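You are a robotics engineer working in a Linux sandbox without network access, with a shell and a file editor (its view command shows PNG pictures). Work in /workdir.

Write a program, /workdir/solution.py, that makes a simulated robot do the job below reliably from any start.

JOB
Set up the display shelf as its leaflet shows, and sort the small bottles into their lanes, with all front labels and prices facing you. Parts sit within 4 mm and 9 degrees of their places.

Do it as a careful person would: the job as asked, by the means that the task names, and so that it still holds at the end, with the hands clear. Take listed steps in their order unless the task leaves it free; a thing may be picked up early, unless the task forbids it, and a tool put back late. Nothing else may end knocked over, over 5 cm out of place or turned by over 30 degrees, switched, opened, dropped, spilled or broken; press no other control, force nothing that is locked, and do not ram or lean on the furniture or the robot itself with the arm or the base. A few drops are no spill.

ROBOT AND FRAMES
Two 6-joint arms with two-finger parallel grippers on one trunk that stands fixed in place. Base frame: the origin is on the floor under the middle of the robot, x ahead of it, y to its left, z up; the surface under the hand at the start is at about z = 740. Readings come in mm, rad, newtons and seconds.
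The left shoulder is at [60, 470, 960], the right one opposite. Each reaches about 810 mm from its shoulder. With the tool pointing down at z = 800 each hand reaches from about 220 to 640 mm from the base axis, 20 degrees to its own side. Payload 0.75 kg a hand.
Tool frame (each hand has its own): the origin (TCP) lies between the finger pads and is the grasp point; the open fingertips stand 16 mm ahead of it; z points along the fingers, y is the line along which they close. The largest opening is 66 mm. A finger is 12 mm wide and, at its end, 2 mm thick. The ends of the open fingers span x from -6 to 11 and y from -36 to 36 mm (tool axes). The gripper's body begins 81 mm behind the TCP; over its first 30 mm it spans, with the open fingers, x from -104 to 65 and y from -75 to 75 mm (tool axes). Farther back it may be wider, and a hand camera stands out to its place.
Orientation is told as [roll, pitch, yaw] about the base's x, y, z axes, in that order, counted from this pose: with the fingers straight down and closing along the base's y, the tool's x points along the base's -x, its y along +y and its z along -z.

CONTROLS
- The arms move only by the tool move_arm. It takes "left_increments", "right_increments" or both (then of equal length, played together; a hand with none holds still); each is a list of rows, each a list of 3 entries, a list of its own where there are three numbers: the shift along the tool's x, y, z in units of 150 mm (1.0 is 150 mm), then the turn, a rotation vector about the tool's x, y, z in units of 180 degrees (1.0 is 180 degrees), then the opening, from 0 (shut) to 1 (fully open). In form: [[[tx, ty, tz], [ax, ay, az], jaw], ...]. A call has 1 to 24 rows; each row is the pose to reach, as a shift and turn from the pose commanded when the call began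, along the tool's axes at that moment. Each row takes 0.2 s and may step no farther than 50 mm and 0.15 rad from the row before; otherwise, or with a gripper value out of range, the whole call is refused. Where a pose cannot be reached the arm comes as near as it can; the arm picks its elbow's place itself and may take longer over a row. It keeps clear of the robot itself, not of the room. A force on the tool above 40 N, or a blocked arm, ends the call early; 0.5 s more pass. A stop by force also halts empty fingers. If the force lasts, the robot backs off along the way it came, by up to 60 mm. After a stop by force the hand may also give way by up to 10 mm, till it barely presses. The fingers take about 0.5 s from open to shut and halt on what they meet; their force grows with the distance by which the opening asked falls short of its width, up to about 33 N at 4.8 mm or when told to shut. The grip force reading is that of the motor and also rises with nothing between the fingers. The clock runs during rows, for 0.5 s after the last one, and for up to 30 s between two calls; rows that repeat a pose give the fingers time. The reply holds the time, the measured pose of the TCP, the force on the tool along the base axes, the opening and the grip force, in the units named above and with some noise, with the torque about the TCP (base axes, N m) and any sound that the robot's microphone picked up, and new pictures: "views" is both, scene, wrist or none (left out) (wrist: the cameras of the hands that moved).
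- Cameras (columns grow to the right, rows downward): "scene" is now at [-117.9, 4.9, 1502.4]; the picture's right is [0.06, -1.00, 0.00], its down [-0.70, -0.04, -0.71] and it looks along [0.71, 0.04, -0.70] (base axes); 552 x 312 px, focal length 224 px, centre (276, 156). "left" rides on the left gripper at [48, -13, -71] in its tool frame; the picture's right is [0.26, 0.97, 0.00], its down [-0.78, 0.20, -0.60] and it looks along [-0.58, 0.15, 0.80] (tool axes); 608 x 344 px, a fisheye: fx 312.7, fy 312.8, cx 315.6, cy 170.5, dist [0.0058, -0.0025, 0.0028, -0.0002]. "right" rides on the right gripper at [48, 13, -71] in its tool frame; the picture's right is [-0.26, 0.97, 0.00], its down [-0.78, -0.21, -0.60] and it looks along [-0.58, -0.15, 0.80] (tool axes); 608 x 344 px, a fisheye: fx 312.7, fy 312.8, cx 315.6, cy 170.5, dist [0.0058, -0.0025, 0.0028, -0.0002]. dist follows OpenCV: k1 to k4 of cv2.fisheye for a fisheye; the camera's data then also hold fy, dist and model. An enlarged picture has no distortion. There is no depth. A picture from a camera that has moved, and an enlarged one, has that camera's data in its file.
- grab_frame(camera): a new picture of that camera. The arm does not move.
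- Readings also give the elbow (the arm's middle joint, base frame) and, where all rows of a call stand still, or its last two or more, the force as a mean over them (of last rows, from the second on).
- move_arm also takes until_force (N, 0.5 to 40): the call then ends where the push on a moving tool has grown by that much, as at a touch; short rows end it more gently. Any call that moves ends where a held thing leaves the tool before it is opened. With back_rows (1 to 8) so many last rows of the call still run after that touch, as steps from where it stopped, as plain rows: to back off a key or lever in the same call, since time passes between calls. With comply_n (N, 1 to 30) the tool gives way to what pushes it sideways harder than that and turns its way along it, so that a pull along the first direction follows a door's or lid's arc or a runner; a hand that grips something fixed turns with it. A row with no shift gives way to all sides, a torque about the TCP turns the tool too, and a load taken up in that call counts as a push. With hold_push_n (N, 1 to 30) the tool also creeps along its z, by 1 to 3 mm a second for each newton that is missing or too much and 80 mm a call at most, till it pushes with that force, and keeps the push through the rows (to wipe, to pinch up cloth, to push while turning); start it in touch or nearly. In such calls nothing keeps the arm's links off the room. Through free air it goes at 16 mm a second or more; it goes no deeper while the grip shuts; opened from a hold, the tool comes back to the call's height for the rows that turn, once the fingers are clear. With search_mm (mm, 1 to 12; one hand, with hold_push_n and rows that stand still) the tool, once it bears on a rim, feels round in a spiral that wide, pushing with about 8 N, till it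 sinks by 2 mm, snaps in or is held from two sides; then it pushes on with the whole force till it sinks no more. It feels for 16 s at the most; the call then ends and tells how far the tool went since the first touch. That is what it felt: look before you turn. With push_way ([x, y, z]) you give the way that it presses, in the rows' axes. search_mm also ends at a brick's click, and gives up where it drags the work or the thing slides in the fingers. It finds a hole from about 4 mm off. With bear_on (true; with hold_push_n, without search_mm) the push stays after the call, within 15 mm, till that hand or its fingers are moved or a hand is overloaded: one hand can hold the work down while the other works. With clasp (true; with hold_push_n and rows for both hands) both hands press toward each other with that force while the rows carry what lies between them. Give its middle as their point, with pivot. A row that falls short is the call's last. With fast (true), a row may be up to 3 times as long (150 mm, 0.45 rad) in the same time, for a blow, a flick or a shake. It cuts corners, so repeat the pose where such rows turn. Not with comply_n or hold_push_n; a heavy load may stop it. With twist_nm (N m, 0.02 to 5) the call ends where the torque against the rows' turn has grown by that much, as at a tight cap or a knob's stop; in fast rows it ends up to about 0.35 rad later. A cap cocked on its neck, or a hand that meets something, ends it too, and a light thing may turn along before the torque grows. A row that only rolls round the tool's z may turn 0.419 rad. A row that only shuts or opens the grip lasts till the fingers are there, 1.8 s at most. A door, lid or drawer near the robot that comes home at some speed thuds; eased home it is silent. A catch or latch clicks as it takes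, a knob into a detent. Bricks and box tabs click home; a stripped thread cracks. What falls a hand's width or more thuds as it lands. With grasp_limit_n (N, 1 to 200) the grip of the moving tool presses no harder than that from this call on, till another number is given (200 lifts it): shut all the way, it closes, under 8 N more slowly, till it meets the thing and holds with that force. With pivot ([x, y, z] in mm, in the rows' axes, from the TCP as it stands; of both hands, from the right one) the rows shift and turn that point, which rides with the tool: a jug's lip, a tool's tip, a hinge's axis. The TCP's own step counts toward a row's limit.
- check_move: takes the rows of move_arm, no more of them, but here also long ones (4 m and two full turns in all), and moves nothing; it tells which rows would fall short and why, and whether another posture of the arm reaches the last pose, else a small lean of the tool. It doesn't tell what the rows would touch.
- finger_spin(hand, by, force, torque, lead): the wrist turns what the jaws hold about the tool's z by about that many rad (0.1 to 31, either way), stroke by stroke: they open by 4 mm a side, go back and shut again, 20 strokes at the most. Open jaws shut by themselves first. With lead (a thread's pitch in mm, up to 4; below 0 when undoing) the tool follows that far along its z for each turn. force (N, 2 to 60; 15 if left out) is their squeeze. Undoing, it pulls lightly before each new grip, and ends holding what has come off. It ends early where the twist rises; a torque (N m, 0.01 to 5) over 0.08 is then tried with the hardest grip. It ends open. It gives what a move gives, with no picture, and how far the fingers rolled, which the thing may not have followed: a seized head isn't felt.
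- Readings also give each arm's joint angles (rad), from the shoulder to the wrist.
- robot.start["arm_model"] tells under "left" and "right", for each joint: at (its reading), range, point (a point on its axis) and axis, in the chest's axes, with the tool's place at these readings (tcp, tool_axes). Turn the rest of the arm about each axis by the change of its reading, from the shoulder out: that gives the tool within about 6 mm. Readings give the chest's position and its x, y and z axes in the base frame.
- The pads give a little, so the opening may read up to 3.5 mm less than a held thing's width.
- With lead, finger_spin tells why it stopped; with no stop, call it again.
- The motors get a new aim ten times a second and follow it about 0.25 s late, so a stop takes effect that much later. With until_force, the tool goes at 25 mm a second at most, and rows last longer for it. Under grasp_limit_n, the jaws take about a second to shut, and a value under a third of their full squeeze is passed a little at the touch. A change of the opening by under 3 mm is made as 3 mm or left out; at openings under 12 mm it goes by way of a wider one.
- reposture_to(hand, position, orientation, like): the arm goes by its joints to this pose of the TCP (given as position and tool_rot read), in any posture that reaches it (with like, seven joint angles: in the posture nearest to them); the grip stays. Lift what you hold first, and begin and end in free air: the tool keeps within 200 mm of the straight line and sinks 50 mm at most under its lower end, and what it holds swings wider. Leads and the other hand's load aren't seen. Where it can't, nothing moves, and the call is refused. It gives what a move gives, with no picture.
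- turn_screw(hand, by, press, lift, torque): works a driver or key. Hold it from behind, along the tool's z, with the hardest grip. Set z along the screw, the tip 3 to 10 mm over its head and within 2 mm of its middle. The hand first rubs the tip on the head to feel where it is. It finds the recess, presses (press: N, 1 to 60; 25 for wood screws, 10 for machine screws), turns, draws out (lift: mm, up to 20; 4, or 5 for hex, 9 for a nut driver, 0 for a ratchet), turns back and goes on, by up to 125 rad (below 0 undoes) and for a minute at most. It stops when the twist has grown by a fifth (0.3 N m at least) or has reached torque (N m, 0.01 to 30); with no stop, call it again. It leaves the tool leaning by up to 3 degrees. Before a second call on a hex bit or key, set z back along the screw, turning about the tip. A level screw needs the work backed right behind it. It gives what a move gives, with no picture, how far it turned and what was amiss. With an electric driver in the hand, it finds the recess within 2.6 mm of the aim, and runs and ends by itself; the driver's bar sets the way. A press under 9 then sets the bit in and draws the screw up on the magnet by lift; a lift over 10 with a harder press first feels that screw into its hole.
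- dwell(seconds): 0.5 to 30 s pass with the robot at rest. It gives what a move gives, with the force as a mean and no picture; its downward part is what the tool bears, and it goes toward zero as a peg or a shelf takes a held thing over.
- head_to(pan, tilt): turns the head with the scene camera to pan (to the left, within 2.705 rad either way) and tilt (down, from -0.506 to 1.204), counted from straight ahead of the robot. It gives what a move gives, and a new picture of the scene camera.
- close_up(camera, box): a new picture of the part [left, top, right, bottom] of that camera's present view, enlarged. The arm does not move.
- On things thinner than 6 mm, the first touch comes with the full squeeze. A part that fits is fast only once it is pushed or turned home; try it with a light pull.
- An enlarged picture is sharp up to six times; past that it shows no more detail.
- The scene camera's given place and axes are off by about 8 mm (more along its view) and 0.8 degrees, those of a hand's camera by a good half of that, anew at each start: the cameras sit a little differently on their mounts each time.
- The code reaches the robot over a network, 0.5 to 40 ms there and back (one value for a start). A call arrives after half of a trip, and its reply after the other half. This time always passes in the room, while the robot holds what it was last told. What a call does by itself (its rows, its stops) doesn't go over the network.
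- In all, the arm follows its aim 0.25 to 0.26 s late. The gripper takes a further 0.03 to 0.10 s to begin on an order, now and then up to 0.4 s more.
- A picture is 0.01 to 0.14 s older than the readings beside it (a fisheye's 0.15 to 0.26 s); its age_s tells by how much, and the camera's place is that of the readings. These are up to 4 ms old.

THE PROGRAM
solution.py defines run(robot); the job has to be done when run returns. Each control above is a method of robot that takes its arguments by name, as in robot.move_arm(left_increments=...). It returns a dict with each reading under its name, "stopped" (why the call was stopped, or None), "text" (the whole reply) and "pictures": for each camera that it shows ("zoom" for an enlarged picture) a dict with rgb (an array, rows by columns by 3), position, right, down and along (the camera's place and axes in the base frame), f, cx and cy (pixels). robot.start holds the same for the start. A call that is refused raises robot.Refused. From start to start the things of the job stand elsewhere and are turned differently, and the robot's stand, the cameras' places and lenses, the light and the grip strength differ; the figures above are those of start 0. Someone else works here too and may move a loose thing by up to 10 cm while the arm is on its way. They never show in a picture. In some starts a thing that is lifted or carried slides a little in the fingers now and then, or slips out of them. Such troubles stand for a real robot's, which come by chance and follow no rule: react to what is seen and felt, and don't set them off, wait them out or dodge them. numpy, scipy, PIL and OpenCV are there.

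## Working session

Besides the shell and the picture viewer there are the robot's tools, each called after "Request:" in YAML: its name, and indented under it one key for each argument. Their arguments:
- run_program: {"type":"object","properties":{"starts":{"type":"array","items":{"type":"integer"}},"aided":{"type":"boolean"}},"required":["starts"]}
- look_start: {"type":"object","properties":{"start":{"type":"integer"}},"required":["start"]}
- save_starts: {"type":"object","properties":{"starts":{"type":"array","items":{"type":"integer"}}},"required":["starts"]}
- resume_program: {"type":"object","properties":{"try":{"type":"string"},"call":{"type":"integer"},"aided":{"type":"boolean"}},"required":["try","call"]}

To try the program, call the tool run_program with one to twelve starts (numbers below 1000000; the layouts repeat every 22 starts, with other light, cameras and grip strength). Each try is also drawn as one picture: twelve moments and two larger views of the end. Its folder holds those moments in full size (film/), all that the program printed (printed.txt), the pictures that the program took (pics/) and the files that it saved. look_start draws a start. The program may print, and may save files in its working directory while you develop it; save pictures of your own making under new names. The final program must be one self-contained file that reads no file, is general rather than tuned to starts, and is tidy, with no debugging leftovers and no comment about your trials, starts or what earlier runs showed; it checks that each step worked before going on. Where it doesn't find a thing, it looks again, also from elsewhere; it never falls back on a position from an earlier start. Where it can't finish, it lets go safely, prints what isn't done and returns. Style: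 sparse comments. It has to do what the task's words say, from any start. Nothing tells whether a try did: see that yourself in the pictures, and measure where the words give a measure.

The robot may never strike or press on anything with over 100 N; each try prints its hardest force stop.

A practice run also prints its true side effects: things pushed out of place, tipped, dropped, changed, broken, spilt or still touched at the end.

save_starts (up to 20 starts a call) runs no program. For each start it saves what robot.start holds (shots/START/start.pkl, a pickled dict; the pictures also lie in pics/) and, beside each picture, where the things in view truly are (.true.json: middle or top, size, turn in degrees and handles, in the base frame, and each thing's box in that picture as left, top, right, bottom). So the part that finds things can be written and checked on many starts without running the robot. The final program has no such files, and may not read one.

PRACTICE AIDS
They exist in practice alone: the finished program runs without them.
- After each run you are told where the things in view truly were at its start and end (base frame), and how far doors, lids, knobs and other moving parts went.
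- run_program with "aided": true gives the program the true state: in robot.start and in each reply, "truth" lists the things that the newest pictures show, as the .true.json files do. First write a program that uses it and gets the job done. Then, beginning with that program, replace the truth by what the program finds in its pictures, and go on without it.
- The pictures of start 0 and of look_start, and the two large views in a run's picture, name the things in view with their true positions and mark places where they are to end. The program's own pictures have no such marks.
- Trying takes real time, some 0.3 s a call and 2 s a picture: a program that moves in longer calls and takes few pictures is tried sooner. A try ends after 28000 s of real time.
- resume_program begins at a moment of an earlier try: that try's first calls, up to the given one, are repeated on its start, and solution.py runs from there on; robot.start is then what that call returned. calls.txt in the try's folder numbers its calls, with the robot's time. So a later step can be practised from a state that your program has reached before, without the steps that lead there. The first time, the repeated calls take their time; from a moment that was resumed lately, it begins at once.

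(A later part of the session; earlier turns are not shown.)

```bash
cd /workdir; cat src/c_vision.py src/c_wide.py src/d_kin.py
```

```text
# ---------------------------------------------------------------- fitting models to pictures

def log_colour(rgb):
    return np.log(rgb + np.float32(14))


class Shot:
    """An enlarged picture, and the frame of the camera that took it."""

    def __init__(self, picture, camera):
        self.rgb = np.asarray(picture["rgb"], np.float32)
        self.f, self.centre = picture["f"], np.array([picture["cx"], picture["cy"]]) - 0.5
        self.size = np.array(self.rgb.shape[1::-1])
        self.camera, self.smooth = camera, cv2.GaussianBlur(self.rgb, (0, 0), 0.7)

    def pixels(self, points):
        return points[..., :2] / np.maximum(points[..., 2:], 1.0) * self.f + self.centre

    def inside(self, pixels, margin=3):
        return ((pixels > margin) & (pixels < self.size - 1 - margin)).all(-1)

    def colours(self, pixels, image=None):
        image, flat = self.rgb if image is None else image, np.float32(pixels).reshape(1, -1, 2)
        found = [cv2.remap(image, flat[:, first:first + 30000], None, cv2.INTER_LINEAR, borderMode=cv2.BORDER_REPLICATE)
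                 for first in range(0, flat.shape[1], 30000)]
        return np.hstack(found).reshape(*pixels.shape[:-1], 3)

    def cast(self, pixels, bodies):
        """What the models show at these pixels: depth, colour (nan if unknown) and the body's index."""
        eye = self.camera.T
        rays = np.c_[(pixels - self.centre) / self.f, np.ones(len(pixels))]
        depth = (TABLE_Z - 3 - eye[2, 3]) / np.minimum(rays @ eye[2, :3], -0.01)
        on_table = (np.abs(apply(eye, rays * depth[:, None])[:, :2] - (470, 60)) < (310, 540)).all(1)
        colour = np.where(on_table[:, None], np.array(WOOD, float), np.nan)
        owner = np.full(len(pixels), -1)
        u, v = pixels.T
        for index, (shape, T) in enumerate(bodies):
            seen = inv(eye) @ T
            boxes = apply(seen, shape.boxes)
            flat = self.pixels(boxes)
            low, high = flat.min(1), flat.max(1)
            near = boxes[..., 2].min(1) < 1
            low[near], high[near] = -1e5, 1e5
            shown = np.flatnonzero((boxes[..., 2].max(1) > 1) & (high > 0).all(1) & (low < self.size).all(1))
            origin = inv(seen)[:3, 3]
            for k in shown:
                at = np.flatnonzero((u > low[k, 0]) & (u < high[k, 0]) & (v > low[k, 1]) & (v < high[k, 1]))
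                if not len(at):
                    continue
                normals, offsets, paint = shape.solids[k]
                slope = rays[at] @ (seen[:3, :3] @ normals.T) + 1e-12
                reach = (offsets - normals @ origin) / slope
                entries = np.where(slope < 0, reach, -1e9)
                entry = entries.max(1)
                hit = (entry < np.where(slope > 0, reach, 1e9).min(1)) & (entry > 0) & (entry < depth[at])
                at = at[hit]
                depth[at], owner[at] = entry[hit], index
                colour[at] = np.nan if paint is None else paint
                if shape.patches:
                    colour[at] = shape.printed(origin + rays[at] @ seen[:3, :3] * depth[at, None], paint)
                rise = (normals @ T[2, :3])[entries[hit].argmax(1)]
                colour[at] *= (0.64 + np.maximum(0.36 * rise, 0.2 * rise))[:, None]
        return depth, colour, owner

    def surface(self, bodies):
        """Points of the first body, in its own axes, that show clear of its outline, and their log colours."""
        shape, T = bodies[0]
        seen = inv(self.camera.T) @ T
        box = self.pixels(apply(seen, shape.corners)).clip(0, self.size - 1)
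        step, scale = np.ptp(box, axis=0).max() / 120 + 0.01, self.f / norm(seen[:3, 3])
        grid = np.stack(np.meshgrid(*(np.arange(a, b + step, step) for a, b in zip(box.min(0), box.max(0)))), -1)
        depth, _, owner = (a.reshape(*grid.shape[:2], -1) for a in self.cast(grid.reshape(-1, 2), bodies))
        shown = distance_transform_edt(np.pad(owner[..., 0] == 0, 1))[1:-1, 1:-1] * step > 2 * scale
        points = apply(inv(seen), np.dstack([(grid - self.centre) / self.f * depth, depth]))
        colours = self.colours(grid, cv2.GaussianBlur(self.rgb, (0, 0), max(0.6 * scale, 0.5)))
        return points[shown], log_colour(colours[shown])


class Outline:
    """Points on the visible edges of some bodies, with the change of colour expected across each."""

    def __init__(self, shot, targets, bodies, gap=5.0, most=900):
        self.shot, self.bodies, parts = shot, bodies, []
        for index, (shape, T) in enumerate(targets):
            seen = inv(shot.camera.T) @ T
            ends, faces = apply(seen, shape.edges[:, :2]), shape.edges[:, 2:] @ seen[:3, :3].T
            facing = (faces * ends.mean(1, keepdims=True)).sum(2) < 0
            ends = ends[((facing[:, 0] != facing[:, 1]) | (shape.creases & facing[:, 0])) & (ends[..., 2].max(1) > 15)]
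            length = np.minimum(norm(np.diff(shot.pixels(ends), axis=1)[:, 0], axis=1), 900)
            count = np.where(length > 2 * gap, 2 * (length / 2 / gap) ** 0.7, length / gap)
            count = np.diff(np.floor(np.r_[0, np.cumsum(count)])).astype(int)
            edge = np.repeat(np.arange(len(ends)), count)
            share = (np.arange(len(edge)) - (np.cumsum(count) - count)[edge] + 0.7) / (count[edge] + 0.4)
            along = ends[edge, 1] - ends[edge, 0]
            parts.append(np.c_[ends[edge, 0] + along * share[:, None], unit(along), np.full(len(edge), index)])
        rows = np.vstack(parts)
        rows = rows[(rows[:, 2] > 15) & shot.inside(shot.pixels(rows[:, :3]))]
        rows = rows[np.random.default_rng(0).permutation(len(rows))[:3 * most]]
        self.points, self.target = rows[:, :3], rows[:, 6].astype(int)
        self.pixels = shot.pixels(self.points)
        self.normals = unit(shot.pixels(self.points + rows[:, 3:6]) - self.pixels) @ [[0, 1], [-1, 0]]
        self.change, nearest = self.expected(0.8, slice(None))
        depth = self.points[:, 2]
        keep = np.flatnonzero((norm(self.change, axis=1) > 0.22) & (nearest > depth - 5 - 6 * depth / shot.f))[:most]
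        for field in ("points", "target", "pixels", "normals", "change"):
            setattr(self, field, getattr(self, field)[keep])

    def expected(self, width, some):
        pixels, sides = np.tile(self.pixels[some], (2, 1)), np.vstack([self.normals[some], -self.normals[some]])
        depth, colour, _ = self.shot.cast(pixels + sides * width, self.bodies)
        unknown = np.isnan(colour[:, 0])
        if unknown.any():
            colour[unknown] = self.shot.colours((pixels + sides * (width + 8))[unknown], self.shot.smooth)
        tone = log_colour(colour).reshape(2, -1, 3)
        return (tone[0] - tone[1]) * ~unknown.reshape(2, -1, 1).all(0), depth.reshape(2, -1).min(0)

    def motion(self, twists):
        """The points' shifts in the camera's axes for each direction of the state."""
        own = twists[self.target]
        return own[:, :3] + np.cross(own[:, 3:], self.points[:, :, None], axis=1)

    def across(self, motion):
        """The same, as pixels across the edges."""
        rays = self.points[:, :2] / self.points[:, 2:]
        flat = (motion[:, :2] - rays[:, :, None] * motion[:, 2:]) * (self.shot.f / self.points[:, 2, None, None])
        return (flat * self.normals[:, :, None]).sum(1)

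    def search(self, motion):
        """Coarse-to-fine random search of the prior; gives some good, distinct states."""
        rng, some = np.random.default_rng(1), slice(0, 260)
        across = self.across(motion)
        power = across.T @ across / len(across)
        width = np.clip(np.sqrt(np.trace(power)) / 2.5, 1.5, 20)
        states = rng.normal(size=(2500 if width > 3 else 600, len(power))) * 1.2
        states[0] = 0
        tone = log_colour(self.shot.rgb)
        points, motion = self.points[some].astype(np.float32), motion[some].astype(np.float32)
        while True:
            image = cv2.GaussianBlur(tone, (0, 0), width * 0.5)
            change = self.expected(width, some)[0] if width > 1.5 else self.change[some]
            gauge = (change / (norm(change, axis=1, keepdims=True) ** 2 + 0.1)).astype(np.float32)
            side = self.normals[some] * width
            scatter = np.linalg.cholesky(inv(2 * np.eye(len(power)) + power / (0.6 * width) ** 2))
            for scale in (1.0, 0.6, 0.6):
                shifts = (states.astype(np.float32) @ motion.reshape(-1, len(power)).T).reshape(len(states), -1, 3)
                pixels = self.shot.pixels(points + shifts)
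                step = self.shot.colours(pixels + side, image) - self.shot.colours(pixels - side, image)
                match = np.tanh(2 * np.einsum("knc,nc->kn", step, gauge)).sum(1)
                score = match / max((norm(change, axis=1) > 0.2).sum(), 30) - 0.003 * (states ** 2).sum(1)
                best = distinct(states[np.argsort(-score)[:200]], power, 0.5 * width, 24)
                parents = best[(len(best) * rng.random(500) ** 2).astype(int)]
                states = np.vstack([best, parents + scale * rng.normal(size=parents.shape) @ scatter.T])
            if width <= 1.5:
                return distinct(best, power, 1.5, 4)
            width = max(width / 2, 1.5)

    def measure(self, pixels, reach):
        """The offset across each edge, from these pixels to the picture's edge, and how clear that is."""
        steps = np.arange(-reach - 2, reach + 2.01, 0.5)
        strip = self.shot.colours(pixels[:, None] + self.normals[:, None] * steps[:, None], self.shot.smooth)
        gauge = unit(self.change) / (strip.mean(1) + 14)
        line = (strip * gauge[:, None]).sum(2)
        slope = line[:, 4:] - line[:, :-4]
        left, mid, right = slope[:, :-2], slope[:, 1:-1], slope[:, 2:]
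        clarity = np.clip((mid - 0.025) / (0.22 * np.minimum(norm(self.change, axis=1), 1.5)[:, None]), 0, None)
        merit = np.where((mid >= left) & (mid > right), clarity / (1 + clarity), 0)
        merit *= np.exp(-0.5 * (steps[3:-3] / reach) ** 2)
        at = np.arange(len(pixels)), merit.argmax(1)
        fine = 0.25 * (right[at] - left[at]) / np.maximum(2 * mid[at] - left[at] - right[at], 1e-6)
        weight = np.minimum(clarity[at], 1) * (merit[at] > 0.15) * self.shot.inside(pixels)
        return steps[3:-3][at[1]] + np.clip(fine, -0.25, 0.25), weight

    def refine(self, motion, state, prior, slack, reaches):
        """Robust least squares from a state; gives it, its information and each point's agreement."""
        across = self.across(motion)
        noise = np.hypot(0.35, slack[self.target] * self.shot.f / self.points[:, 2])
        worth = np.minimum(40 / np.bincount(self.target)[self.target], 0.35) / noise ** 2
        for reach in reaches:
            offset, weight = self.measure(self.shot.pixels(self.points + motion @ state), reach)
            aim = offset + across @ state
            for tolerance in (reach, reach / 2, reach / 4):
                agree = weight / (1 + ((aim - across @ state) / np.maximum(tolerance, 2 * noise)) ** 2) ** 2
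                weighted = across.T * agree * worth
                information = np.eye(len(state)) + weighted @ across
                state = np.linalg.solve(information, weighted @ aim + prior)
        return state, information, weight * np.exp(-0.5 * ((aim - across @ state) / (0.6 + 1.5 * noise)) ** 2)


def distinct(states, power, gap, most):
    spots = states @ np.linalg.cholesky(power + 1e-9 * np.eye(len(power)))
    free, chosen = np.ones(len(states), bool), []
    while free.any() and len(chosen) < most:
        chosen.append(free.argmax())
        free &= norm(spots - spots[chosen[-1]], axis=1) > gap
    return states[chosen]


def fit(shot, things, bodies, least):
    """Fits things to a picture and, if that share of their edges agrees, takes it into the estimate.

    bodies() lists all that may show. Gives the share that agrees, or None if too little is in view.
    """
    belief, camera = shot.camera.belief, shot.camera
    scale = np.array([1, 1, 1, 200, 200, 200])[:, None]
    rows = np.array([adjoint(inv(camera.T)) @ (thing.jacobian() - camera.jacobian()) for thing in things])
    basis = belief.basis(np.vstack(rows * scale))
    twists, slack = rows @ basis, np.array([thing.shape.slack for thing in things])
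    before = [frame.local for frame in belief.frames]
    total, share = np.zeros(basis.shape[1]), None
    for lap in range(3):
        outline = Outline(shot, [(thing.shape, thing.T) for thing in things], bodies())
        if len(outline.points) < 14 or not len(total):
            share = None
            break
        motion = outline.motion(twists)
        starts = [0 * total] + ([] if lap else list(outline.search(motion)))
        tries = [outline.refine(motion, start, -total, slack, (3, 2) if lap else (4, 2.5)) for start in starts]
        step, information, agree = max(tries, key=lambda t: t[2].mean() - 0.003 * ((t[0] + total) ** 2).sum())
        belief.shift(basis @ step)
        total, share = total + step, agree.mean()
        if lap and np.abs(outline.across(motion) @ step).mean() < 0.5:
            break
    if share is not None and share >= least:
        belief.cov -= basis @ (np.eye(len(total)) - inv(information)) @ basis.T
    else:
        for frame, local in zip(belief.frames, before):
            frame.local = local
    return share



def unshaded(values, points, level=0.0):
    """Values at points of a surface, less their mean and their smooth trend; level keeps some of the mean."""
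    trends = np.c_[np.ones(len(points)), (points - points.mean(0)) / 20]
    return values - values @ trends @ inv(trends.T @ trends + len(points) * np.diag([level, 0.1, 0.1, 0.1])) @ trends.T


def colour_misfit(shape, points, tone):
    low = points[:, 2] < 118
    if low.sum() < 30:
        return 0.3
    misses = tone[low] - log_colour(shape.printed(points[low], shape.lofts[0][1]))
    misses += (unshaded(misses.mean(1), points[low], 0.03) - misses.mean(1))[:, None]
    return np.log1p((misses ** 2).mean(1) / 0.1).mean()


def label_odds(shape, points, tone, turns):
    """How likely each further turn of a round bottle is, by the lettering round it."""
    band = (points[:, 2] > shape.patches[0][2] + 2.5) & (points[:, 2] < shape.patches[0][3] - 3)
    points, cells = points[band], len(np.unique(points[band] // 5, axis=0))
    if cells < 15:
        return np.ones(len(turns))
    seen = unshaded(tone[band].mean(1), points)
    wanted = [log_colour(shape.printed(apply(about("z", -turn), points), BLACK)).mean(1) for turn in turns]
    wanted = unshaded(np.array(wanted), points)
    gain = np.clip(wanted @ seen / ((wanted ** 2).sum(1) + 1e-9), 0.6, 1.4)
    misfits = ((seen - gain[:, None] * wanted) ** 2).mean(1) + 0.002
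    return (misfits.min() / misfits) ** (cells / 6)


# ---------------------------------------------------------------- finding things anywhere on the table

def likeness(rgb, colour, leeway=1.0):
    wanted = log_colour(np.asarray(colour, np.float32))
    miss = log_colour(rgb) - wanted
    tint = miss.std(-1) / (0.045 + 0.3 * wanted.std(-1))
    return np.exp(-0.5 * (tint ** 2 + (miss.mean(-1) / 0.4) ** 2) / leeway ** 2)


def balanced(rgb):
    """The picture as it would be with the table in its usual colour."""
    sample, gain = rgb[::4, ::4].reshape(-1, 3), np.ones(3)
    for leeway in (0.6, 0.5, 0.4, 0.4, 0.4):
        gain = WOOD / np.average(sample + 1, axis=0, weights=likeness(sample * gain, WOOD, leeway) + 1e-9)
    return (rgb * gain.clip(0.55, 1.8)).astype(np.float32)


def detect(shot, shape, rests, most):
    """Places on the table where the picture has the edges of a shape in one of its resting poses, best first."""
    eye, stress = shot.camera.T, np.float32(np.eye(3) - 0.2)
    ray = eye[:3, :3] @ np.r_[(shot.size / 2 - shot.centre) / shot.f, 1]
    middle = (eye[:3, 3] + ray * (TABLE_Z - eye[2, 3]) / min(ray[2], -0.3)).clip((350, -250, 0), (520, 370, 0))
    grid = np.mgrid[160:860:5, -650:800:5, 0:1].reshape(3, -1).T
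    grid = grid[shot.inside(shot.pixels(apply(inv(eye), grid + (0, 0, TABLE_Z))))]
    width = 3 * shot.f / norm(eye[:3, 3] - middle - (0, 0, TABLE_Z))
    tone, found = cv2.GaussianBlur(log_colour(shot.rgb) @ stress, (0, 0), width / 2), []
    for rest in rests:
        body = [(shape, pose(*middle) @ rest)]
        outline = Outline(shot, body, body, gap=2.0, most=200)
        if len(outline.points) < 14 or not len(grid):
            continue
        change, places = np.float32(outline.expected(width, slice(None))[0] @ stress), grid
        change /= norm(change, axis=1, keepdims=True) + 0.1
        for count, kept in ((14, 6000), (45, 500), (200, 100)):
            pixels = shot.pixels(outline.points[:count, None] + (places - middle) @ eye[:3, :3]).astype(np.float32)
            side = np.float32(outline.normals[:count, None] * width)
            step = shot.colours(pixels + side, tone) - shot.colours(pixels - side, tone)
            scores = ((step @ change[:count, :, None])[..., 0] / np.sqrt(step ** 2 @ np.ones(3, np.float32) + 0.02)).mean(0)
            order = np.argsort(-scores)[:kept]
            places = places[order]
        found += [(score, pose(*place) @ rest) for score, place in zip(scores[order], places)]
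    chosen = []
    for score, T in sorted(found, key=lambda entry: -entry[0]):
        if len(chosen) < most and all(norm(T[:2, 3] - other[:2, 3]) > 25 for _, other in chosen):
            chosen.append((score, T))
    return chosen


# ---------------------------------------------------------------- arms

UPPER_ARM, FOREARM, TOOL, ELBOW_CRANK = 305.9, 300.0, 199.7, 0.1958
FULL_OPENING = 66.0


class Chain:
    """One arm, from its shoulder: base turn, shoulder, elbow and a spherical wrist."""

    def __init__(self, model):
        self.sense = model["axis"][0][2]
        self.low, self.high = np.delete(model["range"], 2, axis=0).T + [[0.01], [-0.01]]
        self.low[2], self.low[4] = ELBOW_CRANK + 0.12, 0.15

    def forward(self, q):
        """The poses of the upper arm, the forearm and the tool, and each joint's screw."""
        upper = about("z", self.sense * q[0]) @ about("y", q[1] + ELBOW_CRANK)
        fore = upper @ pose(z=UPPER_ARM) @ about("y", q[2] - ELBOW_CRANK)
        wrist = fore @ pose(z=FOREARM) @ about("z", self.sense * q[3])
        tool = wrist @ about("y", q[4]) @ about("z", self.sense * q[5]) @ pose(z=TOOL)
        points = np.array([T[:3, 3] for T in (upper, upper, fore, wrist, wrist, wrist)])
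        axes = np.array([(0, 0, self.sense), upper[:3, 1], upper[:3, 1],
                         self.sense * fore[:3, 2], wrist[:3, 1], self.sense * tool[:3, 2]])
        return upper, fore, tool, np.c_[np.cross(points, axes), axes]

    def inverse(self, tools):
        """Joint angles for a stack of poses, with the elbow up and the wrist bent down."""
        x, y, z = (tools[:, :3, 3] - TOOL * tools[:, :3, 2]).T
        out, heading = np.hypot(x, y), np.arctan2(y, x)
        bend = np.arccos(np.clip((out ** 2 + z ** 2 - UPPER_ARM ** 2 - FOREARM ** 2) / (2 * UPPER_ARM * FOREARM), -1, 1))
        upper = np.arctan2(out, z) - np.arctan2(FOREARM * np.sin(bend), UPPER_ARM + FOREARM * np.cos(bend))
        forearm = Rotation.from_euler("ZY", np.c_[heading, upper + bend]).as_matrix()
        M = forearm.transpose(0, 2, 1) @ tools[:, :3, :3]
        return np.c_[self.sense * heading, upper - ELBOW_CRANK, bend + ELBOW_CRANK,
                     self.sense * np.arctan2(M[:, 1, 2], M[:, 0, 2]), np.arccos(np.clip(M[:, 2, 2], -1, 1)),
                     self.sense * np.arctan2(M[:, 2, 1], -M[:, 2, 0])]


class JointErrors(Frame):
    """What each joint's true angle has over its reading: a zero error, and a give under the load."""

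    def nudge(self, step):
        self.local = self.local + step.reshape(2, 6)


class Hand(Frame):
    """A gripper's true pose: the read joints, their errors, and a small rest that changes as it moves."""
    REST = spread(0.5, 0.5, 0.5, 0.14, 0.14, 0.14)

    def __init__(self, belief, chain, shoulder):
        self.chain, self.q, self.load, self.signs = chain, np.zeros(6), np.zeros(6), np.ones(6)
        self.base = Frame(belief, shoulder, spread(5, 5, 3, 0.3, 0.3, 0.1))
        self.errors = JointErrors(belief, np.zeros((2, 6)), DEG * np.array([0.7, 0.7, 0.7, 2.2, 2.2, 2.2] + 6 * [0.15]))
        super().__init__(belief, np.eye(4), self.REST)

    @property
    def offsets(self):
        return self.errors.local[0] * self.signs + self.errors.local[1] * self.load

    @property
    def T(self):
        return self.base.T @ self.chain.forward(self.q + self.offsets)[2] @ self.local

    def jacobian(self):
        J = super().jacobian() + self.base.jacobian()
        screws = adjoint(self.base.T) @ self.chain.forward(self.q + self.offsets)[3].T
        J[:, self.errors.span] = np.c_[screws * self.signs, screws * self.load]
        return J

    def follow(self, q, load):
        kept = np.exp(-0.02 - 2 * np.abs(q - self.q).max())
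        self.q, self.load, self.local = q, load, between(np.eye(4), self.local, [kept])[0]
        self.belief.cov[self.span] *= kept
        self.belief.cov[:, self.span] *= kept
        self.loosen(self.REST * np.sqrt(1 - kept ** 2))


def camera_pose(picture):
    axes = np.array([picture["right"], picture["down"], picture["along"]]).T
    return pose(*picture["position"], turn=Rotation.from_matrix(axes).as_rotvec())


class Arm:
    """Moves a hand's true pose along straight lines, making up for the soft joints' sag and friction."""
    # For each joint, the command less the reading: a bias, by the way it last turned, and for a N m of load.
    LAG = np.array([[0, -14, -5, 0, -1, 0], [3, 12, 8, 3, 4, 3], [-7, -7, -7, -30, -55, -55]]).T / 1000
    LAG_SPREAD = np.array([6 * [5], 6 * [3], [4, 4, 4, 20, 35, 35]]).T / 1000

    def __init__(self, robot, side, belief):
        start, model = robot.start, robot.start["arm_model"][side]
        self.robot, self.side, self.chain = robot, side, Chain(model)
        self.shoulder = pose(*np.add(model["point"][1], np.round(start["chest position"])))
        self.hand = Hand(belief, self.chain, self.shoulder)
        self.held, self.width, self.opening = None, np.inf, FULL_OPENING
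        self.read(start)
        self.command = self.reading
        self.camera = Frame(belief, inv(self.reading) @ camera_pose(start["pictures"][side]),
                            spread(3, 3, 6, 0.35, 0.35, 0.35), self.hand, name=side)
        self.rest = pose(250, np.sign(self.shoulder[1, 3]) * 540, 1080) @ DOWN
        self.lag, self.lag_cov = self.LAG.copy(), np.array([np.diag(sigma ** 2) for sigma in self.LAG_SPREAD])
        self.way = np.zeros(6)

    def read(self, reply):
        turn = Rotation.from_euler("xyz", reply[self.side + "_tool_rot"]).as_rotvec()
        self.reading = pose(*reply[self.side + "_position"], turn=turn) @ DOWN
        if abs(reply[self.side + "_grip_width"] - self.width) > 0.05:
            self.width = reply[self.side + "_grip_width"]
            self.hand.shape = finger_shape(self.width)
        q = self.chain.inverse((inv(self.shoulder) @ self.reading)[None])[0]
        self.hand.follow(q, self.load(q))
        self.hand.signs[4] = np.copysign(1, reply[self.side + "_joint angles"][5])

    def load(self, q):
        """The held thing's torque on each joint, in N m."""
        if self.held is None:
            return np.zeros(6)
        _, _, tool, screws = self.chain.forward(q)
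        weight = np.array([0, 0, -0.00981 * self.held.kind.mass])
        return screws @ np.r_[weight, np.cross(apply(tool @ self.held.local, (0, 0, 0.42 * self.held.shape.high[2])), weight)]

    def bodies(self):
        upper, fore, _, _ = self.chain.forward(self.hand.q)
        return [(PALM, self.hand.T), (LINK, self.shoulder @ upper), (LINK, self.shoulder @ fore)]

    def solve(self, poses):
        """The joint readings for these true poses, and the least room that they leave to a joint's limit."""
        q = self.chain.inverse(inv(self.hand.base.T) @ poses @ inv(self.hand.local)) - self.hand.offsets
        return q, (np.minimum(q - self.chain.low, self.chain.high - q) * (1, 1, 0.4, 1, 1, 1)).min(1)

    def call(self, name, **arguments):
        try:
            reply = getattr(self.robot, name)(**arguments)
        except self.robot.Refused as refusal:
            raise Trouble(f"the {self.side} arm refused a move: {refusal}") from None
        self.read(reply)
        if reply["stopped"] or "out of reach" in reply["text"]:
            self.command = self.reading
            raise Trouble(f"the {self.side} arm stopped: {reply['stopped'] or 'out of reach'}")

    def send(self, commands):
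        rows, last = [], self.command
        for command in commands:
            distance, angle = apart(last, command)
            count = int(max(distance / 48, angle / 0.145)) + 1
            rows, last = rows + list(between(last, command, np.arange(1, count + 1) / count)), command
        for first in range(0, len(rows), 24):
            steps = inv(self.command) @ rows[first:first + 24]
            increments = [[(step[:3, 3] / 150).tolist(), (turn_of(step) / np.pi).tolist(), self.opening / FULL_OPENING]
                          for step in steps]
            self.call("move_arm", **{self.side + "_increments": increments})
            self.command = rows[first:first + 24][-1]

    def go(self, goal, pace=1.0, free=True):
        """One eased straight move. A move in free air also teaches how far each joint trails its command."""
        start, before = self.hand.T, self.hand.q
        distance, angle = apart(start, goal)
        span = max(distance / 38 / pace, angle / 0.125 / pace, np.abs(self.solve(goal[None])[0] - before).max() / 0.14)
        if span > 19 and distance + 130 * angle > 30:
            self.go(between(start, goal, [0.5])[0], pace, free)
            return self.go(goal, pace, free)
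        count = int(np.ceil(span + 3 if span > 3 else 2 * np.sqrt(3 * span))) + 1
        speeds = np.minimum(np.minimum(np.arange(count) + 0.7, np.arange(count)[::-1] + 0.1), 3)
        path, room = self.solve(between(start, goal, np.cumsum(speeds) / speeds.sum()))
        if room[-1] < -0.046:
            raise Trouble(f"the {self.side} arm cannot reach its aim")
        commands = []
        for q, step in zip(path, np.diff(path, axis=0, prepend=[before])):
            self.way = np.clip(self.way + step / 0.001, -1, 1)
            aim = q + self.lag[:, 0] + self.lag[:, 1] * self.way + self.lag[:, 2] * self.load(q)
            commands.append(self.shoulder @ self.chain.forward(np.clip(aim, self.chain.low, self.chain.high))[2])
        self.send(commands)
        if free:
            self.learn(np.clip(path[-1], self.chain.low, self.chain.high) - self.hand.q, np.abs(path[-1] - before).max())

    def learn(self, miss, travel):
        self.lag_cov += np.diag([0.0012 ** 2 + 0.003 ** 2 * min(travel, 1), 0.0003 ** 2, 0.0003 ** 2])
        row = np.c_[np.ones(6), self.way, self.load(self.hand.q)]
        cross = np.einsum("jab,jb->ja", self.lag_cov, row)
        gain = cross / ((cross * row).sum(1, keepdims=True) + 0.003 ** 2)
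        self.lag += gain * np.clip(miss, -0.02, 0.02)[:, None]
        self.lag = self.lag.clip(self.LAG - 3 * self.LAG_SPREAD, self.LAG + 3 * self.LAG_SPREAD)
        self.lag_cov -= gain[:, :, None] * cross[:, None]

    def grip(self, opening):
        self.opening = float(opening)
        self.send([self.command])

    def anchor(self):
        """Commands the present pose outright, so that the increments count from a known pose again."""
        aim = self.reading
        self.call("reposture_to", hand=self.side, position=aim[:3, 3].tolist(),
                  orientation=Rotation.from_matrix((aim @ DOWN)[:3, :3]).as_euler("xyz").tolist(),
                  like=np.insert(self.hand.q, 2, 0).tolist())
        self.command = aim
```

```bash
cd /workdir; cat src/e_plan.py src/f_site.py
```

```text
# ---------------------------------------------------------------- planning

@dataclass(eq=False)
class Seat:
    """Where a part can stand: in a holder, or on the table. Its approach is a list of offsets, far to near."""
    holder: Frame
    local: np.ndarray
    approach: list
    play: np.ndarray

    @property
    def T(self):
        return self.at((0, 0, 0))

    def at(self, offset):
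        return (np.eye(4) if self.holder is None else self.holder.T) @ pose(*offset) @ self.local

    def turned(self, angle):
        return Seat(self.holder, self.local @ about("z", angle), self.approach, self.play)


def clearance(poses, points, obstacles, far=25.0):
    """For each pose, the least gap from the points that it carries to the table and the obstacles."""
    cloud = points @ poses[:, :3, :3].transpose(0, 2, 1) + poses[:, None, :3, 3]
    low, high = cloud.min(1), cloud.max(1)
    gaps = np.minimum(low[:, 2] - TABLE_Z, far)
    for shape, T in obstacles:
        box = apply(T, shape.corners)
        near, beyond = box.min(0) - far, box.max(0) + far
        for k in np.flatnonzero(((high > near) & (low < beyond)).all(1) & (gaps > 0)):
            close = cloud[k][((cloud[k] > near) & (cloud[k] < beyond)).all(1)]
            if len(close):
                gaps[k] = min(gaps[k], shape.distance(apply(inv(T), close)).min())
    return gaps


def arm_gaps(arm, poses, points, obstacles, far=25.0):
    """The same for a hand with its forearm; minus infinity where the arm cannot take the pose."""
    q, room = arm.solve(poses)
    fore = poses @ pose(z=-TOOL)
    fore[:, :3, :3] = Rotation.from_euler("ZY", np.c_[arm.chain.sense * q[:, 0], q[:, 1] + q[:, 2]]).as_matrix()
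    gaps = np.minimum(clearance(poses, np.vstack([PALM.wire, points]), obstacles, far),
                      clearance(fore @ pose(z=-FOREARM), LINK.wire, obstacles, far))
    return np.where(room > 0, gaps, -np.inf)


def raised(T, heights):
    return np.array([pose(z=height) @ T for height in heights])


def find_path(arm, start, goal, points, obstacles, margin, level=False):
    """Straight moves from above the start to above the goal, by a roadmap whose edges are checked lazily."""
    rng, heights = np.random.default_rng(2), np.arange(0, 226, 15)
    ends = arm.solve(np.array([start, goal]))[0]
    vias = []
    for share in rng.uniform(-0.1, 1.1, 70).clip(0, 1):
        via = arm.chain.forward(ends[0] + share * (ends[1] - ends[0]))[2]
        if level:
            via = about("z", yaw_of(via @ inv(goal))) @ goal
        via[:3, 3] = start[:3, 3] + share * (goal - start)[:3, 3] + rng.uniform((-220, -90, 10), (30, 90, 220))
        vias.append(via)
    nodes = np.vstack([raised(start, heights), raised(goal, heights), vias])
    rise, drop = np.full((2, len(nodes)), np.inf)
    rise[:len(heights)] = drop[len(heights):2 * len(heights)] = heights + 1 + 60 * (heights > 0)
    usable = arm_gaps(arm, nodes, points, obstacles, margin) >= margin
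    nodes, q = nodes[usable], arm.solve(nodes)[0][usable]
    distance, angle = apart(nodes[:, None], nodes)
    length = distance + 130 * angle
    costs = np.pad(np.where(np.abs(q[:, None] - q).max(2) < 3.6, length + 120, np.inf), (0, 2), constant_values=np.inf)
    costs[-2, :-2], costs[:-2, -1] = rise[usable], drop[usable]
    cleared = set()
    for _ in range(150):
        before = dijkstra(costs, indices=len(nodes), return_predecessors=True)[1]
        if before[-1] < 0:
            break
        chain = [before[-1]]
        while before[chain[0]] != len(nodes):
            chain.insert(0, before[chain[0]])
        for edge in set(zip(chain, chain[1:])) - cleared:
            poses = between(*nodes[list(edge)], np.linspace(0, 1, int(length[edge] / 12) + 3))
            joints, room = arm.solve(poses)
            if room.min() <= 0 or np.abs(np.diff(joints, axis=0)).max() > 0.3 or any(
                    arm_gaps(arm, poses[k::3], points, obstacles, margin).min() < margin for k in range(3)):
                costs[edge] = costs[edge[::-1]] = np.inf
                break
            cleared.add(edge)
        else:
            return list(nodes[chain])
    return None


def approach_opening(kind):
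    return kind.thickness + (14 if kind.cap is None else 24)


def reach_costs(arm, grasps, T, heights):
    """What each grasp costs at a pose, by the room that it leaves the joints there and on the way up."""
    room = np.array([arm.solve(lifted @ grasps)[1] for lifted in raised(T, heights)])
    least = room[:2].min(0)
    return np.where(least > 0.015, 0.1 / np.maximum(least, 0.015), np.inf) + 0.3 * (room < 0).sum(0)


def grasp_cost(arm, kind, T, grasp, obstacles, least):
    """The extra cost of a tight spot; infinite if the hand would touch anything but the part's grip."""
    own = clearance((pose(z=2 * TABLE_Z) @ grasp)[None], np.vstack([PALM.wire, finger_shape(kind.thickness + 8).wire]),
                    [(kind.shape, pose(z=2 * TABLE_Z))], 3)[0]
    gap = arm_gaps(arm, raised(T @ grasp, (0, 20)), finger_shape(approach_opening(kind)).wire, obstacles, 16).min()
    return 10 / gap - 10 / 16 if min(own + 2, gap) > least else np.inf


def carry_path(arm, kind, start, grasp, seat, obstacles, margin):
    points = np.vstack([finger_shape(kind.thickness).wire, apply(inv(grasp), kind.shape.wire)])
    return find_path(arm, start, seat.at(seat.approach[0]) @ grasp, points, obstacles, margin, level=True)


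@dataclass
class Hop:
    """One hand's carry of a part to a seat."""
    part: Frame
    arm: Arm
    grasp: np.ndarray
    seat: Seat
    cost: float


def plan_hop(arms, part, goals, relays, obstacles):
    """The first hop of the cheapest way to one of the goals, with up to two changes of grip on relay seats."""
    kind, seats, held = part.kind, [None] + goals + relays, [arm.held is part for arm in arms]
    grasps = np.vstack([kind.grasps, [inv(part.local) if any(held) else kind.grasps[0]]])
    places = [part.T] + [seat.T for seat in seats[1:]]
    lifts = [(0, 30) if kind.cap is None else (0, 48, 110, 160, 205)] + [(0, seat.approach[0][2]) for seat in seats[1:]]
    costs = np.array([[reach_costs(arm, grasps, T, heights) + np.r_[kind.costs / 2, 0] for arm in arms]
                      for T, heights in zip(places, lifts)])
    if any(held):
        costs[0] = np.inf
    costs[0, :, -1] = np.where(held, 0, np.inf)
    costs, anew = costs.reshape(len(places), -1), np.tile(np.r_[0 * kind.costs, np.inf], len(arms))
    detours = np.array([apart(T, places[0])[0] + apart(T, places[1])[0] for T in places]) / 500
    checked, tried = np.isinf(costs) | (costs == 0), 0
    while tried < 25:
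        holding, stages = [costs[0]], []
        for _ in range(3):
            stages.append((holding[-1] + costs).min(1) + detours + 4)
            holding.append((stages[-1][:, None] + costs)[1 + len(goals):].min(0, initial=np.inf) + anew)
        totals = np.array(stages)[:, 1:1 + len(goals)]
        if np.isinf(totals.min()):
            break
        last, place = np.add(np.unravel_index(totals.argmin(), totals.shape), (0, 1))
        used = []
        for stage in range(last, -1, -1):
            choice = (holding[stage] + costs[place]).argmin()
            used.append((place, choice))
            place = stage and (stages[stage - 1] + costs[:, choice])[1 + len(goals):].argmin() + 1 + len(goals)
            used.append((place, choice))
        place, choice = next((pair for pair in used if not checked[pair]), used[-2])
        arm, grasp = arms[choice // len(grasps)], grasps[choice % len(grasps)]
        if not checked[place, choice]:
            costs[place, choice] += grasp_cost(arm, kind, places[place], grasp, obstacles, 0.5 if anew[choice] else 3.5)
            checked[place, choice] = True
        elif carry_path(arm, kind, part.T @ grasp, grasp, seats[place], obstacles, 7 if any(held) else 12):
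            return Hop(part, arm, grasp, seats[place], totals.min())
        elif any(held):
            costs[place, choice], tried = np.inf, tried + 1
        else:
            costs[0, np.tile(apart(grasps, grasp)[1] < 20 * DEG, len(arms))] += 0.4
            costs[0, choice], tried = np.inf, tried + 1
    return None


# ---------------------------------------------------------------- what stands where

UPRIGHT = spread(1, 1, 0.02, 0.005, 0.005, 1)
SLOT_PLAY, BOTTLE_PLAY = spread(0.7, 0.7, 0.2, 0.1, 3, 0.6), spread(300, 300, 0.3, 0.1, 0.1, 300)
SLOT_APPROACH = [(0, 0, 30), (0, 0, 15)]
ROUND_TURNS = np.arange(-180, 180, 1.5) * DEG


class Part(Frame):
    """A loose thing of the job. Its doubt is how unsure the turn of a round one is."""

    def __init__(self, belief, kind, local, sigma, parent=None):
        super().__init__(belief, local, sigma, parent, kind.shape, kind.name)
        self.kind, self.doubt = kind, np.pi


def turns_on(z, degrees, rest=np.eye(4)):
    return [pose(z=z) @ about("z", angle * DEG) @ rest for angle in degrees]


def inside_any(things, shape, T):
    middle = apply(T, shape.corners.mean(0))
    spots = [(apply(inv(thing.T), middle), thing.shape) for thing in things]
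    return any(((spot > other.low - 8) & (spot < other.high + 8)).all() for spot, other in spots)


class Site:
    """The estimate of the work place, and the looks that keep it up to date."""

    def __init__(self, robot):
        self.robot, self.belief = robot, Belief()
        self.arms = [Arm(robot, side, self.belief) for side in ("left", "right")]
        self.lenses = dict(robot.start["pictures"], **robot.head_to(pan=0.08, tilt=0.82)["pictures"])
        self.camera = Frame(self.belief, camera_pose(self.lenses["scene"]), spread(6, 6, 10, 0.6, 0.6, 0.6), name="scene")
        self.fixtures, self.parts, self.order, self.bare = {}, [], None, []

    def obstacles(self, but=None):
        return [(thing.shape, thing.T) for thing in [*self.fixtures.values(), *self.parts]
                if thing is not but] + [(PLATFORM, np.eye(4))]

    def bodies(self, camera, but=None):
        found = self.obstacles(but)
        for arm in self.arms:
            found += [(arm.hand.shape, arm.hand.T)] + ([] if camera is arm.camera else arm.bodies())
        return found

    def landmarks(self):
        return [fixture for name, fixture in self.fixtures.items() if name == "shelf" or name in STANDS]

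    def lacks(self, kind):
        return sum(part.kind is kind for part in self.parts) < STOCK.count(kind)

    def close_up(self, camera, box):
        picture = self.robot.close_up(camera=camera.name, box=[int(round(side)) for side in box])["pictures"]["zoom"]
        return Shot(picture, camera)

    def scene_box(self, points):
        whole = Shot(self.lenses["scene"], self.camera)
        pixels = whole.pixels(apply(inv(self.camera.T), points))
        size = whole.size * np.clip((np.ptp(pixels, axis=0) / whole.size).max(), 1 / 6, 1)
        return np.clip((pixels.min(0) + pixels.max(0) - size) / 2, 0, whole.size - size), size

    def scene_shot(self, *things, border=12):
        points = np.vstack([apply(thing.T, thing.shape.wire[::3]) for thing in things])
        corner, size = self.scene_box(np.vstack([points + border, points - border]))
        self.camera.loosen(spread(0.08, 0.08, 0.15, 0.006, 0.006, 0.006))
        return self.close_up(self.camera, np.r_[corner, corner + size])

    def closer(self, view, *things):
        return self.scene_shot(*things, border=25) if view.camera is self.camera else view

    def hand_shot(self, arm):
        """A wide view past the fingers; the pause lets the camera's delay pass."""
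        time.sleep(0.25)
        lens = self.lenses[arm.side]
        box = np.array([-0.74, -0.32, 0.74, -0.14]) * lens["f"] + 2 * [lens["cx"], lens["cy"]]
        return self.close_up(arm.camera, box)

    def hand_look(self, arm):
        """A hand's picture, after it has corrected that hand's pose by the landmarks in it."""
        shot = self.hand_shot(arm)
        if self.landmarks():
            self.fit(shot, self.landmarks(), 0.55)
        return shot

    def overview(self):
        """One picture of the whole table, joined from four enlarged ones."""
        corner, size = self.scene_box(np.array(list(itertools.product((300, 760), (-480, 660), (720, 930)))))
        tiles = [self.close_up(self.camera, np.r_[corner + size * 0.49 * at, corner + size * (0.51 + 0.49 * at)])
                 for at in np.array([(0, 0), (1, 0), (0, 1), (1, 1)])]
        first = tiles[0]
        joined = np.full((*(first.size[::-1] * 1.94).astype(int), 3), np.nan, np.float32)
        for tile in tiles:
            scale = first.f / tile.f
            placed = cv2.warpAffine(tile.rgb, np.c_[np.eye(2) * scale, first.centre - tile.centre * scale],
                                    joined.shape[1::-1], borderValue=3 * [np.nan])
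            both = np.isfinite(joined + placed)
            joined = np.where(np.isnan(joined), placed * (joined[both].sum() + 1) / (placed[both].sum() + 1), joined)
        cx, cy = first.centre + 0.5
        return Shot(dict(rgb=np.nan_to_num(joined), f=first.f, cx=cx, cy=cy), self.camera)

    def fit(self, shot, things, least=0.45):
        return fit(shot, things, lambda: self.bodies(shot.camera), least)

    def surface(self, shot, part):
        return shot.surface([(part.shape, part.T)] + self.bodies(shot.camera, part))

    def spot(self, shot, part, wider, centre=np.eye(4)):
        """Fits a part to a picture, if need be ever farther from its estimate. None means that it is hidden."""
        before, best, kept = self.belief.save(), 0.45, None
        for reach in (0, 1, 3):
            part.loosen(wider * reach, centre)
            share = self.fit(shot, [part])
            if share is None and not reach:
                return None
            if (share or 0) - 0.06 * np.sqrt(reach) > best:
                best, kept = share - 0.06 * np.sqrt(reach), self.belief.save()
            self.belief.restore(before)
            if best > 0.75:
                break
        if kept:
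            self.belief.restore(kept)
            if part.kind.round:
                self.read_label(shot, part)
        return bool(kept)

    def read_label(self, shot, part):
        """Turns a round bottle's estimate as its label shows, weighed against what was known."""
        points, tone = self.surface(shot, part)
        square = (unit(points * (1, 1, 0)) * unit(apply(inv(part.T), shot.camera.T[:3, 3]) - points)).sum(1) > 0.2
        odds = label_odds(part.shape, points[square], tone[square], ROUND_TURNS)
        odds *= np.exp(-0.5 * (ROUND_TURNS / part.doubt) ** 2) + 1e-4
        turn = ROUND_TURNS[odds.argmax()]
        part.spin(turn)
        part.doubt = max(np.sqrt(np.average(2 - 2 * np.cos(ROUND_TURNS - turn), weights=odds)), 4 * DEG)

    def read_price(self, shot, ticket):
        """Turns a ticket's estimate round unless its printed side is where the picture has it."""
        points, tone = self.surface(shot, ticket)
        price = tone[(np.abs(points[:, 1:] - (0, 23.5)) < (24, 7.5)).all(1)].mean(1)
        if len(price) > 30 and (price.std() > 0.15) != (apply(inv(ticket.T), shot.camera.T[:3, 3])[0] < 0):
            ticket.spin(np.pi)

    def search(self, view):
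        """Looks in a view for all that is not found yet; tells whether everything now is."""
        if "shelf" not in self.fixtures:
            self.find_fixture(view, "shelf", SHELF, SHELF, range(-42, 43, 3))
        if "leaflet" not in self.fixtures:
            self.find_leaflet(view)
        self.find_bottles(view)
        for name in STANDS:
            if name not in self.fixtures:
                self.find_stand(view, name)
        if view.camera is self.camera:
            self.find_bare_table(view)
        return {"shelf", "leaflet", *STANDS} <= set(self.fixtures) and not any(map(self.lacks, STOCK))

    def find_fixture(self, view, name, looks, shape, degrees):
        for _, T in detect(view, looks, turns_on(TABLE_Z, degrees), 10):
            if not inside_any(self.fixtures.values(), shape, T):
                before = self.belief.save()
                fixture = self.fixtures[name] = Frame(self.belief, T, UPRIGHT * (12, 12, 1, 1, 1, 6), None, shape, name)
                self.fit(view, [fixture], 0.3)
                fixture.loosen(UPRIGHT)
                shot = self.closer(view, fixture)
                if (self.fit(shot, [fixture]) or 0) > 0.55:
                    return shot
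                del self.fixtures[name]
                self.belief.restore(before)
        return None

    def find_leaflet(self, view):
        """Finds the leaflet, and reads the order of the lanes from its plan."""
        shot = self.find_fixture(view, "leaflet", LEAFLET, LEAFLET, range(-30, 31, 3))
        if shot:
            page = inv(shot.camera.T) @ self.fixtures["leaflet"].T @ LEAFLET_PAGE
            cell = np.array([(0, y, z + row) for y in range(-9, 10) for z in range(-6, 7) for row in PLAN_ROWS])
            paper, *lanes = (shot.colours(shot.pixels(apply(page, cell + (0, y, 0)))) for y in (-25, *PLAN_LANES))
            scores = [[sum(likeness(lane * WHITE / paper.mean(0), 0.8 * np.array(colour), 0.7).mean()
                           for _, colour in kind.shape.lofts[:2]) for kind in BOTTLES] for lane in lanes]
            self.order = linear_sum_assignment(scores, maximize=True)[1]

    def find_stand(self, view, name):
        _, _, kinds, slots = STANDS[name]
        bare = stand_shape(*STANDS[name])
        plates = [loft for x, y in slots for loft in moved(kinds[0].shape.lofts, x, y, STAND_FLOOR)]
        looks = Shape(*bare.lofts, *plates) if len(set(kinds)) == 1 else bare
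        filled = Shape(*bare.lofts, *((rings, None) for rings, _ in plates), slack=bare.slack)
        shot = self.find_fixture(view, name, looks, filled, np.arange(-90, 90, 500 / bare.high[1]))
        if shot:
            stand = self.fixtures[name]
            stand.shape, slots = bare, [pose(x, y, STAND_FLOOR) for x, y in slots]
            bodies = [(kinds[0].shape, stand.T @ slot) for slot in slots]
            faces = [shot.surface([body] + bodies + [(bare, stand.T)]) for body in bodies]
            order = linear_sum_assignment([[colour_misfit(kind.shape, *face) for kind in kinds] for face in faces])[1]
            parts = [Part(self.belief, kinds[k], slot, SLOT_PLAY, stand) for slot, k in zip(slots, order)]
            self.parts += parts
            for part in parts:
                if not self.spot(shot, part, SLOT_PLAY):
                    self.parts.remove(part)
                elif part.kind in TICKETS:
                    self.read_price(shot, part)

    def find_bottles(self, view):
        known, rests = len(self.parts), turns_on(TABLE_Z + 4, range(0, 360, 30))
        places = [(kind, *place) for kind in BOTTLES if self.lacks(kind) for place in detect(view, kind.shape, rests, 5)]
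        for least in (0.66, 0.56):
            for kind, _, T in sorted(places, key=lambda place: -place[1]):
                if self.lacks(kind) and not inside_any(self.parts, kind.shape, T):
                    poses = [T @ turn for turn in turns_on(0, (0,) if kind.round else range(0, 360, 60))]
                    self.try_part(view, kind, poses, spread(7, 7, 0.5, 0.02, 0.02, 1 if kind.round else 18), least)
        found = self.parts[known:]
        for part in found:
            group = [other for other in found if apart(other.T, part.T)[0] < 220]
            if len(group) > 4 and not inside_any(self.fixtures.values(), TRAY, part.T):
                feet = np.array([other.T[:2, 3] for other in group])
                across = np.linalg.svd(feet - feet.mean(0))[2][1]
                T = pose(*feet.mean(0), TABLE_Z) @ about("z", np.arctan2(across[1], across[0]))
                tray = Frame(self.belief, T, UPRIGHT * (5, 5, 1, 1, 1, 3), None, TRAY, f"tray {len(self.fixtures)}")
                self.fixtures[tray.name] = tray
                self.fit(self.closer(view, tray), [tray], 0.3)
        for part in found:
            self.parts.remove(part)
            poses = [part.T @ turn for turn in turns_on(0, (0,) if part.kind.round else (0, 180))]
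            self.try_part(view, part.kind, poses, spread(3, 3, 0.5, 0.02, 0.02, 6), 0.5)

    def try_part(self, view, kind, poses, sigma, least):
        """Adds a part at the best of some rough poses, if enough of its edges show there."""
        before = self.belief.save()
        part = Part(self.belief, kind, poses[0], sigma)
        self.parts.append(part)
        shot, outcomes = self.closer(view, part), []
        start = self.belief.save()
        for T in poses:
            part.reset(T, sigma)
            share = self.fit(shot, [part]) or 0
            if share > least and not inside_any(self.parts[:-1], kind.shape, part.T):
                outcomes.append((share - 0.5 * colour_misfit(kind.shape, *self.surface(shot, part)), self.belief.save()))
            self.belief.restore(start)
        if not outcomes:
            self.parts.remove(part)
            return self.belief.restore(before)
        self.belief.restore(max(outcomes, key=lambda outcome: outcome[0])[1])
        if kind.round:
            self.read_label(shot, part)

    def find_bare_table(self, view):
        """Places before the shelf that show the table's wood all round."""
        places = np.array(list(itertools.product(range(230, 351, 20), range(-300, 301, 20), [TABLE_Z])))
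        patch = np.array(list(itertools.product(range(-40, 41, 10), range(-40, 41, 10), [0])))
        pixels = view.pixels(apply(inv(view.camera.T), places[:, None] + patch))
        wood = likeness(view.colours(pixels, balanced(view.rgb)), WOOD) > 0.15
        self.bare = places[wood.mean(1) > 0.9]
```

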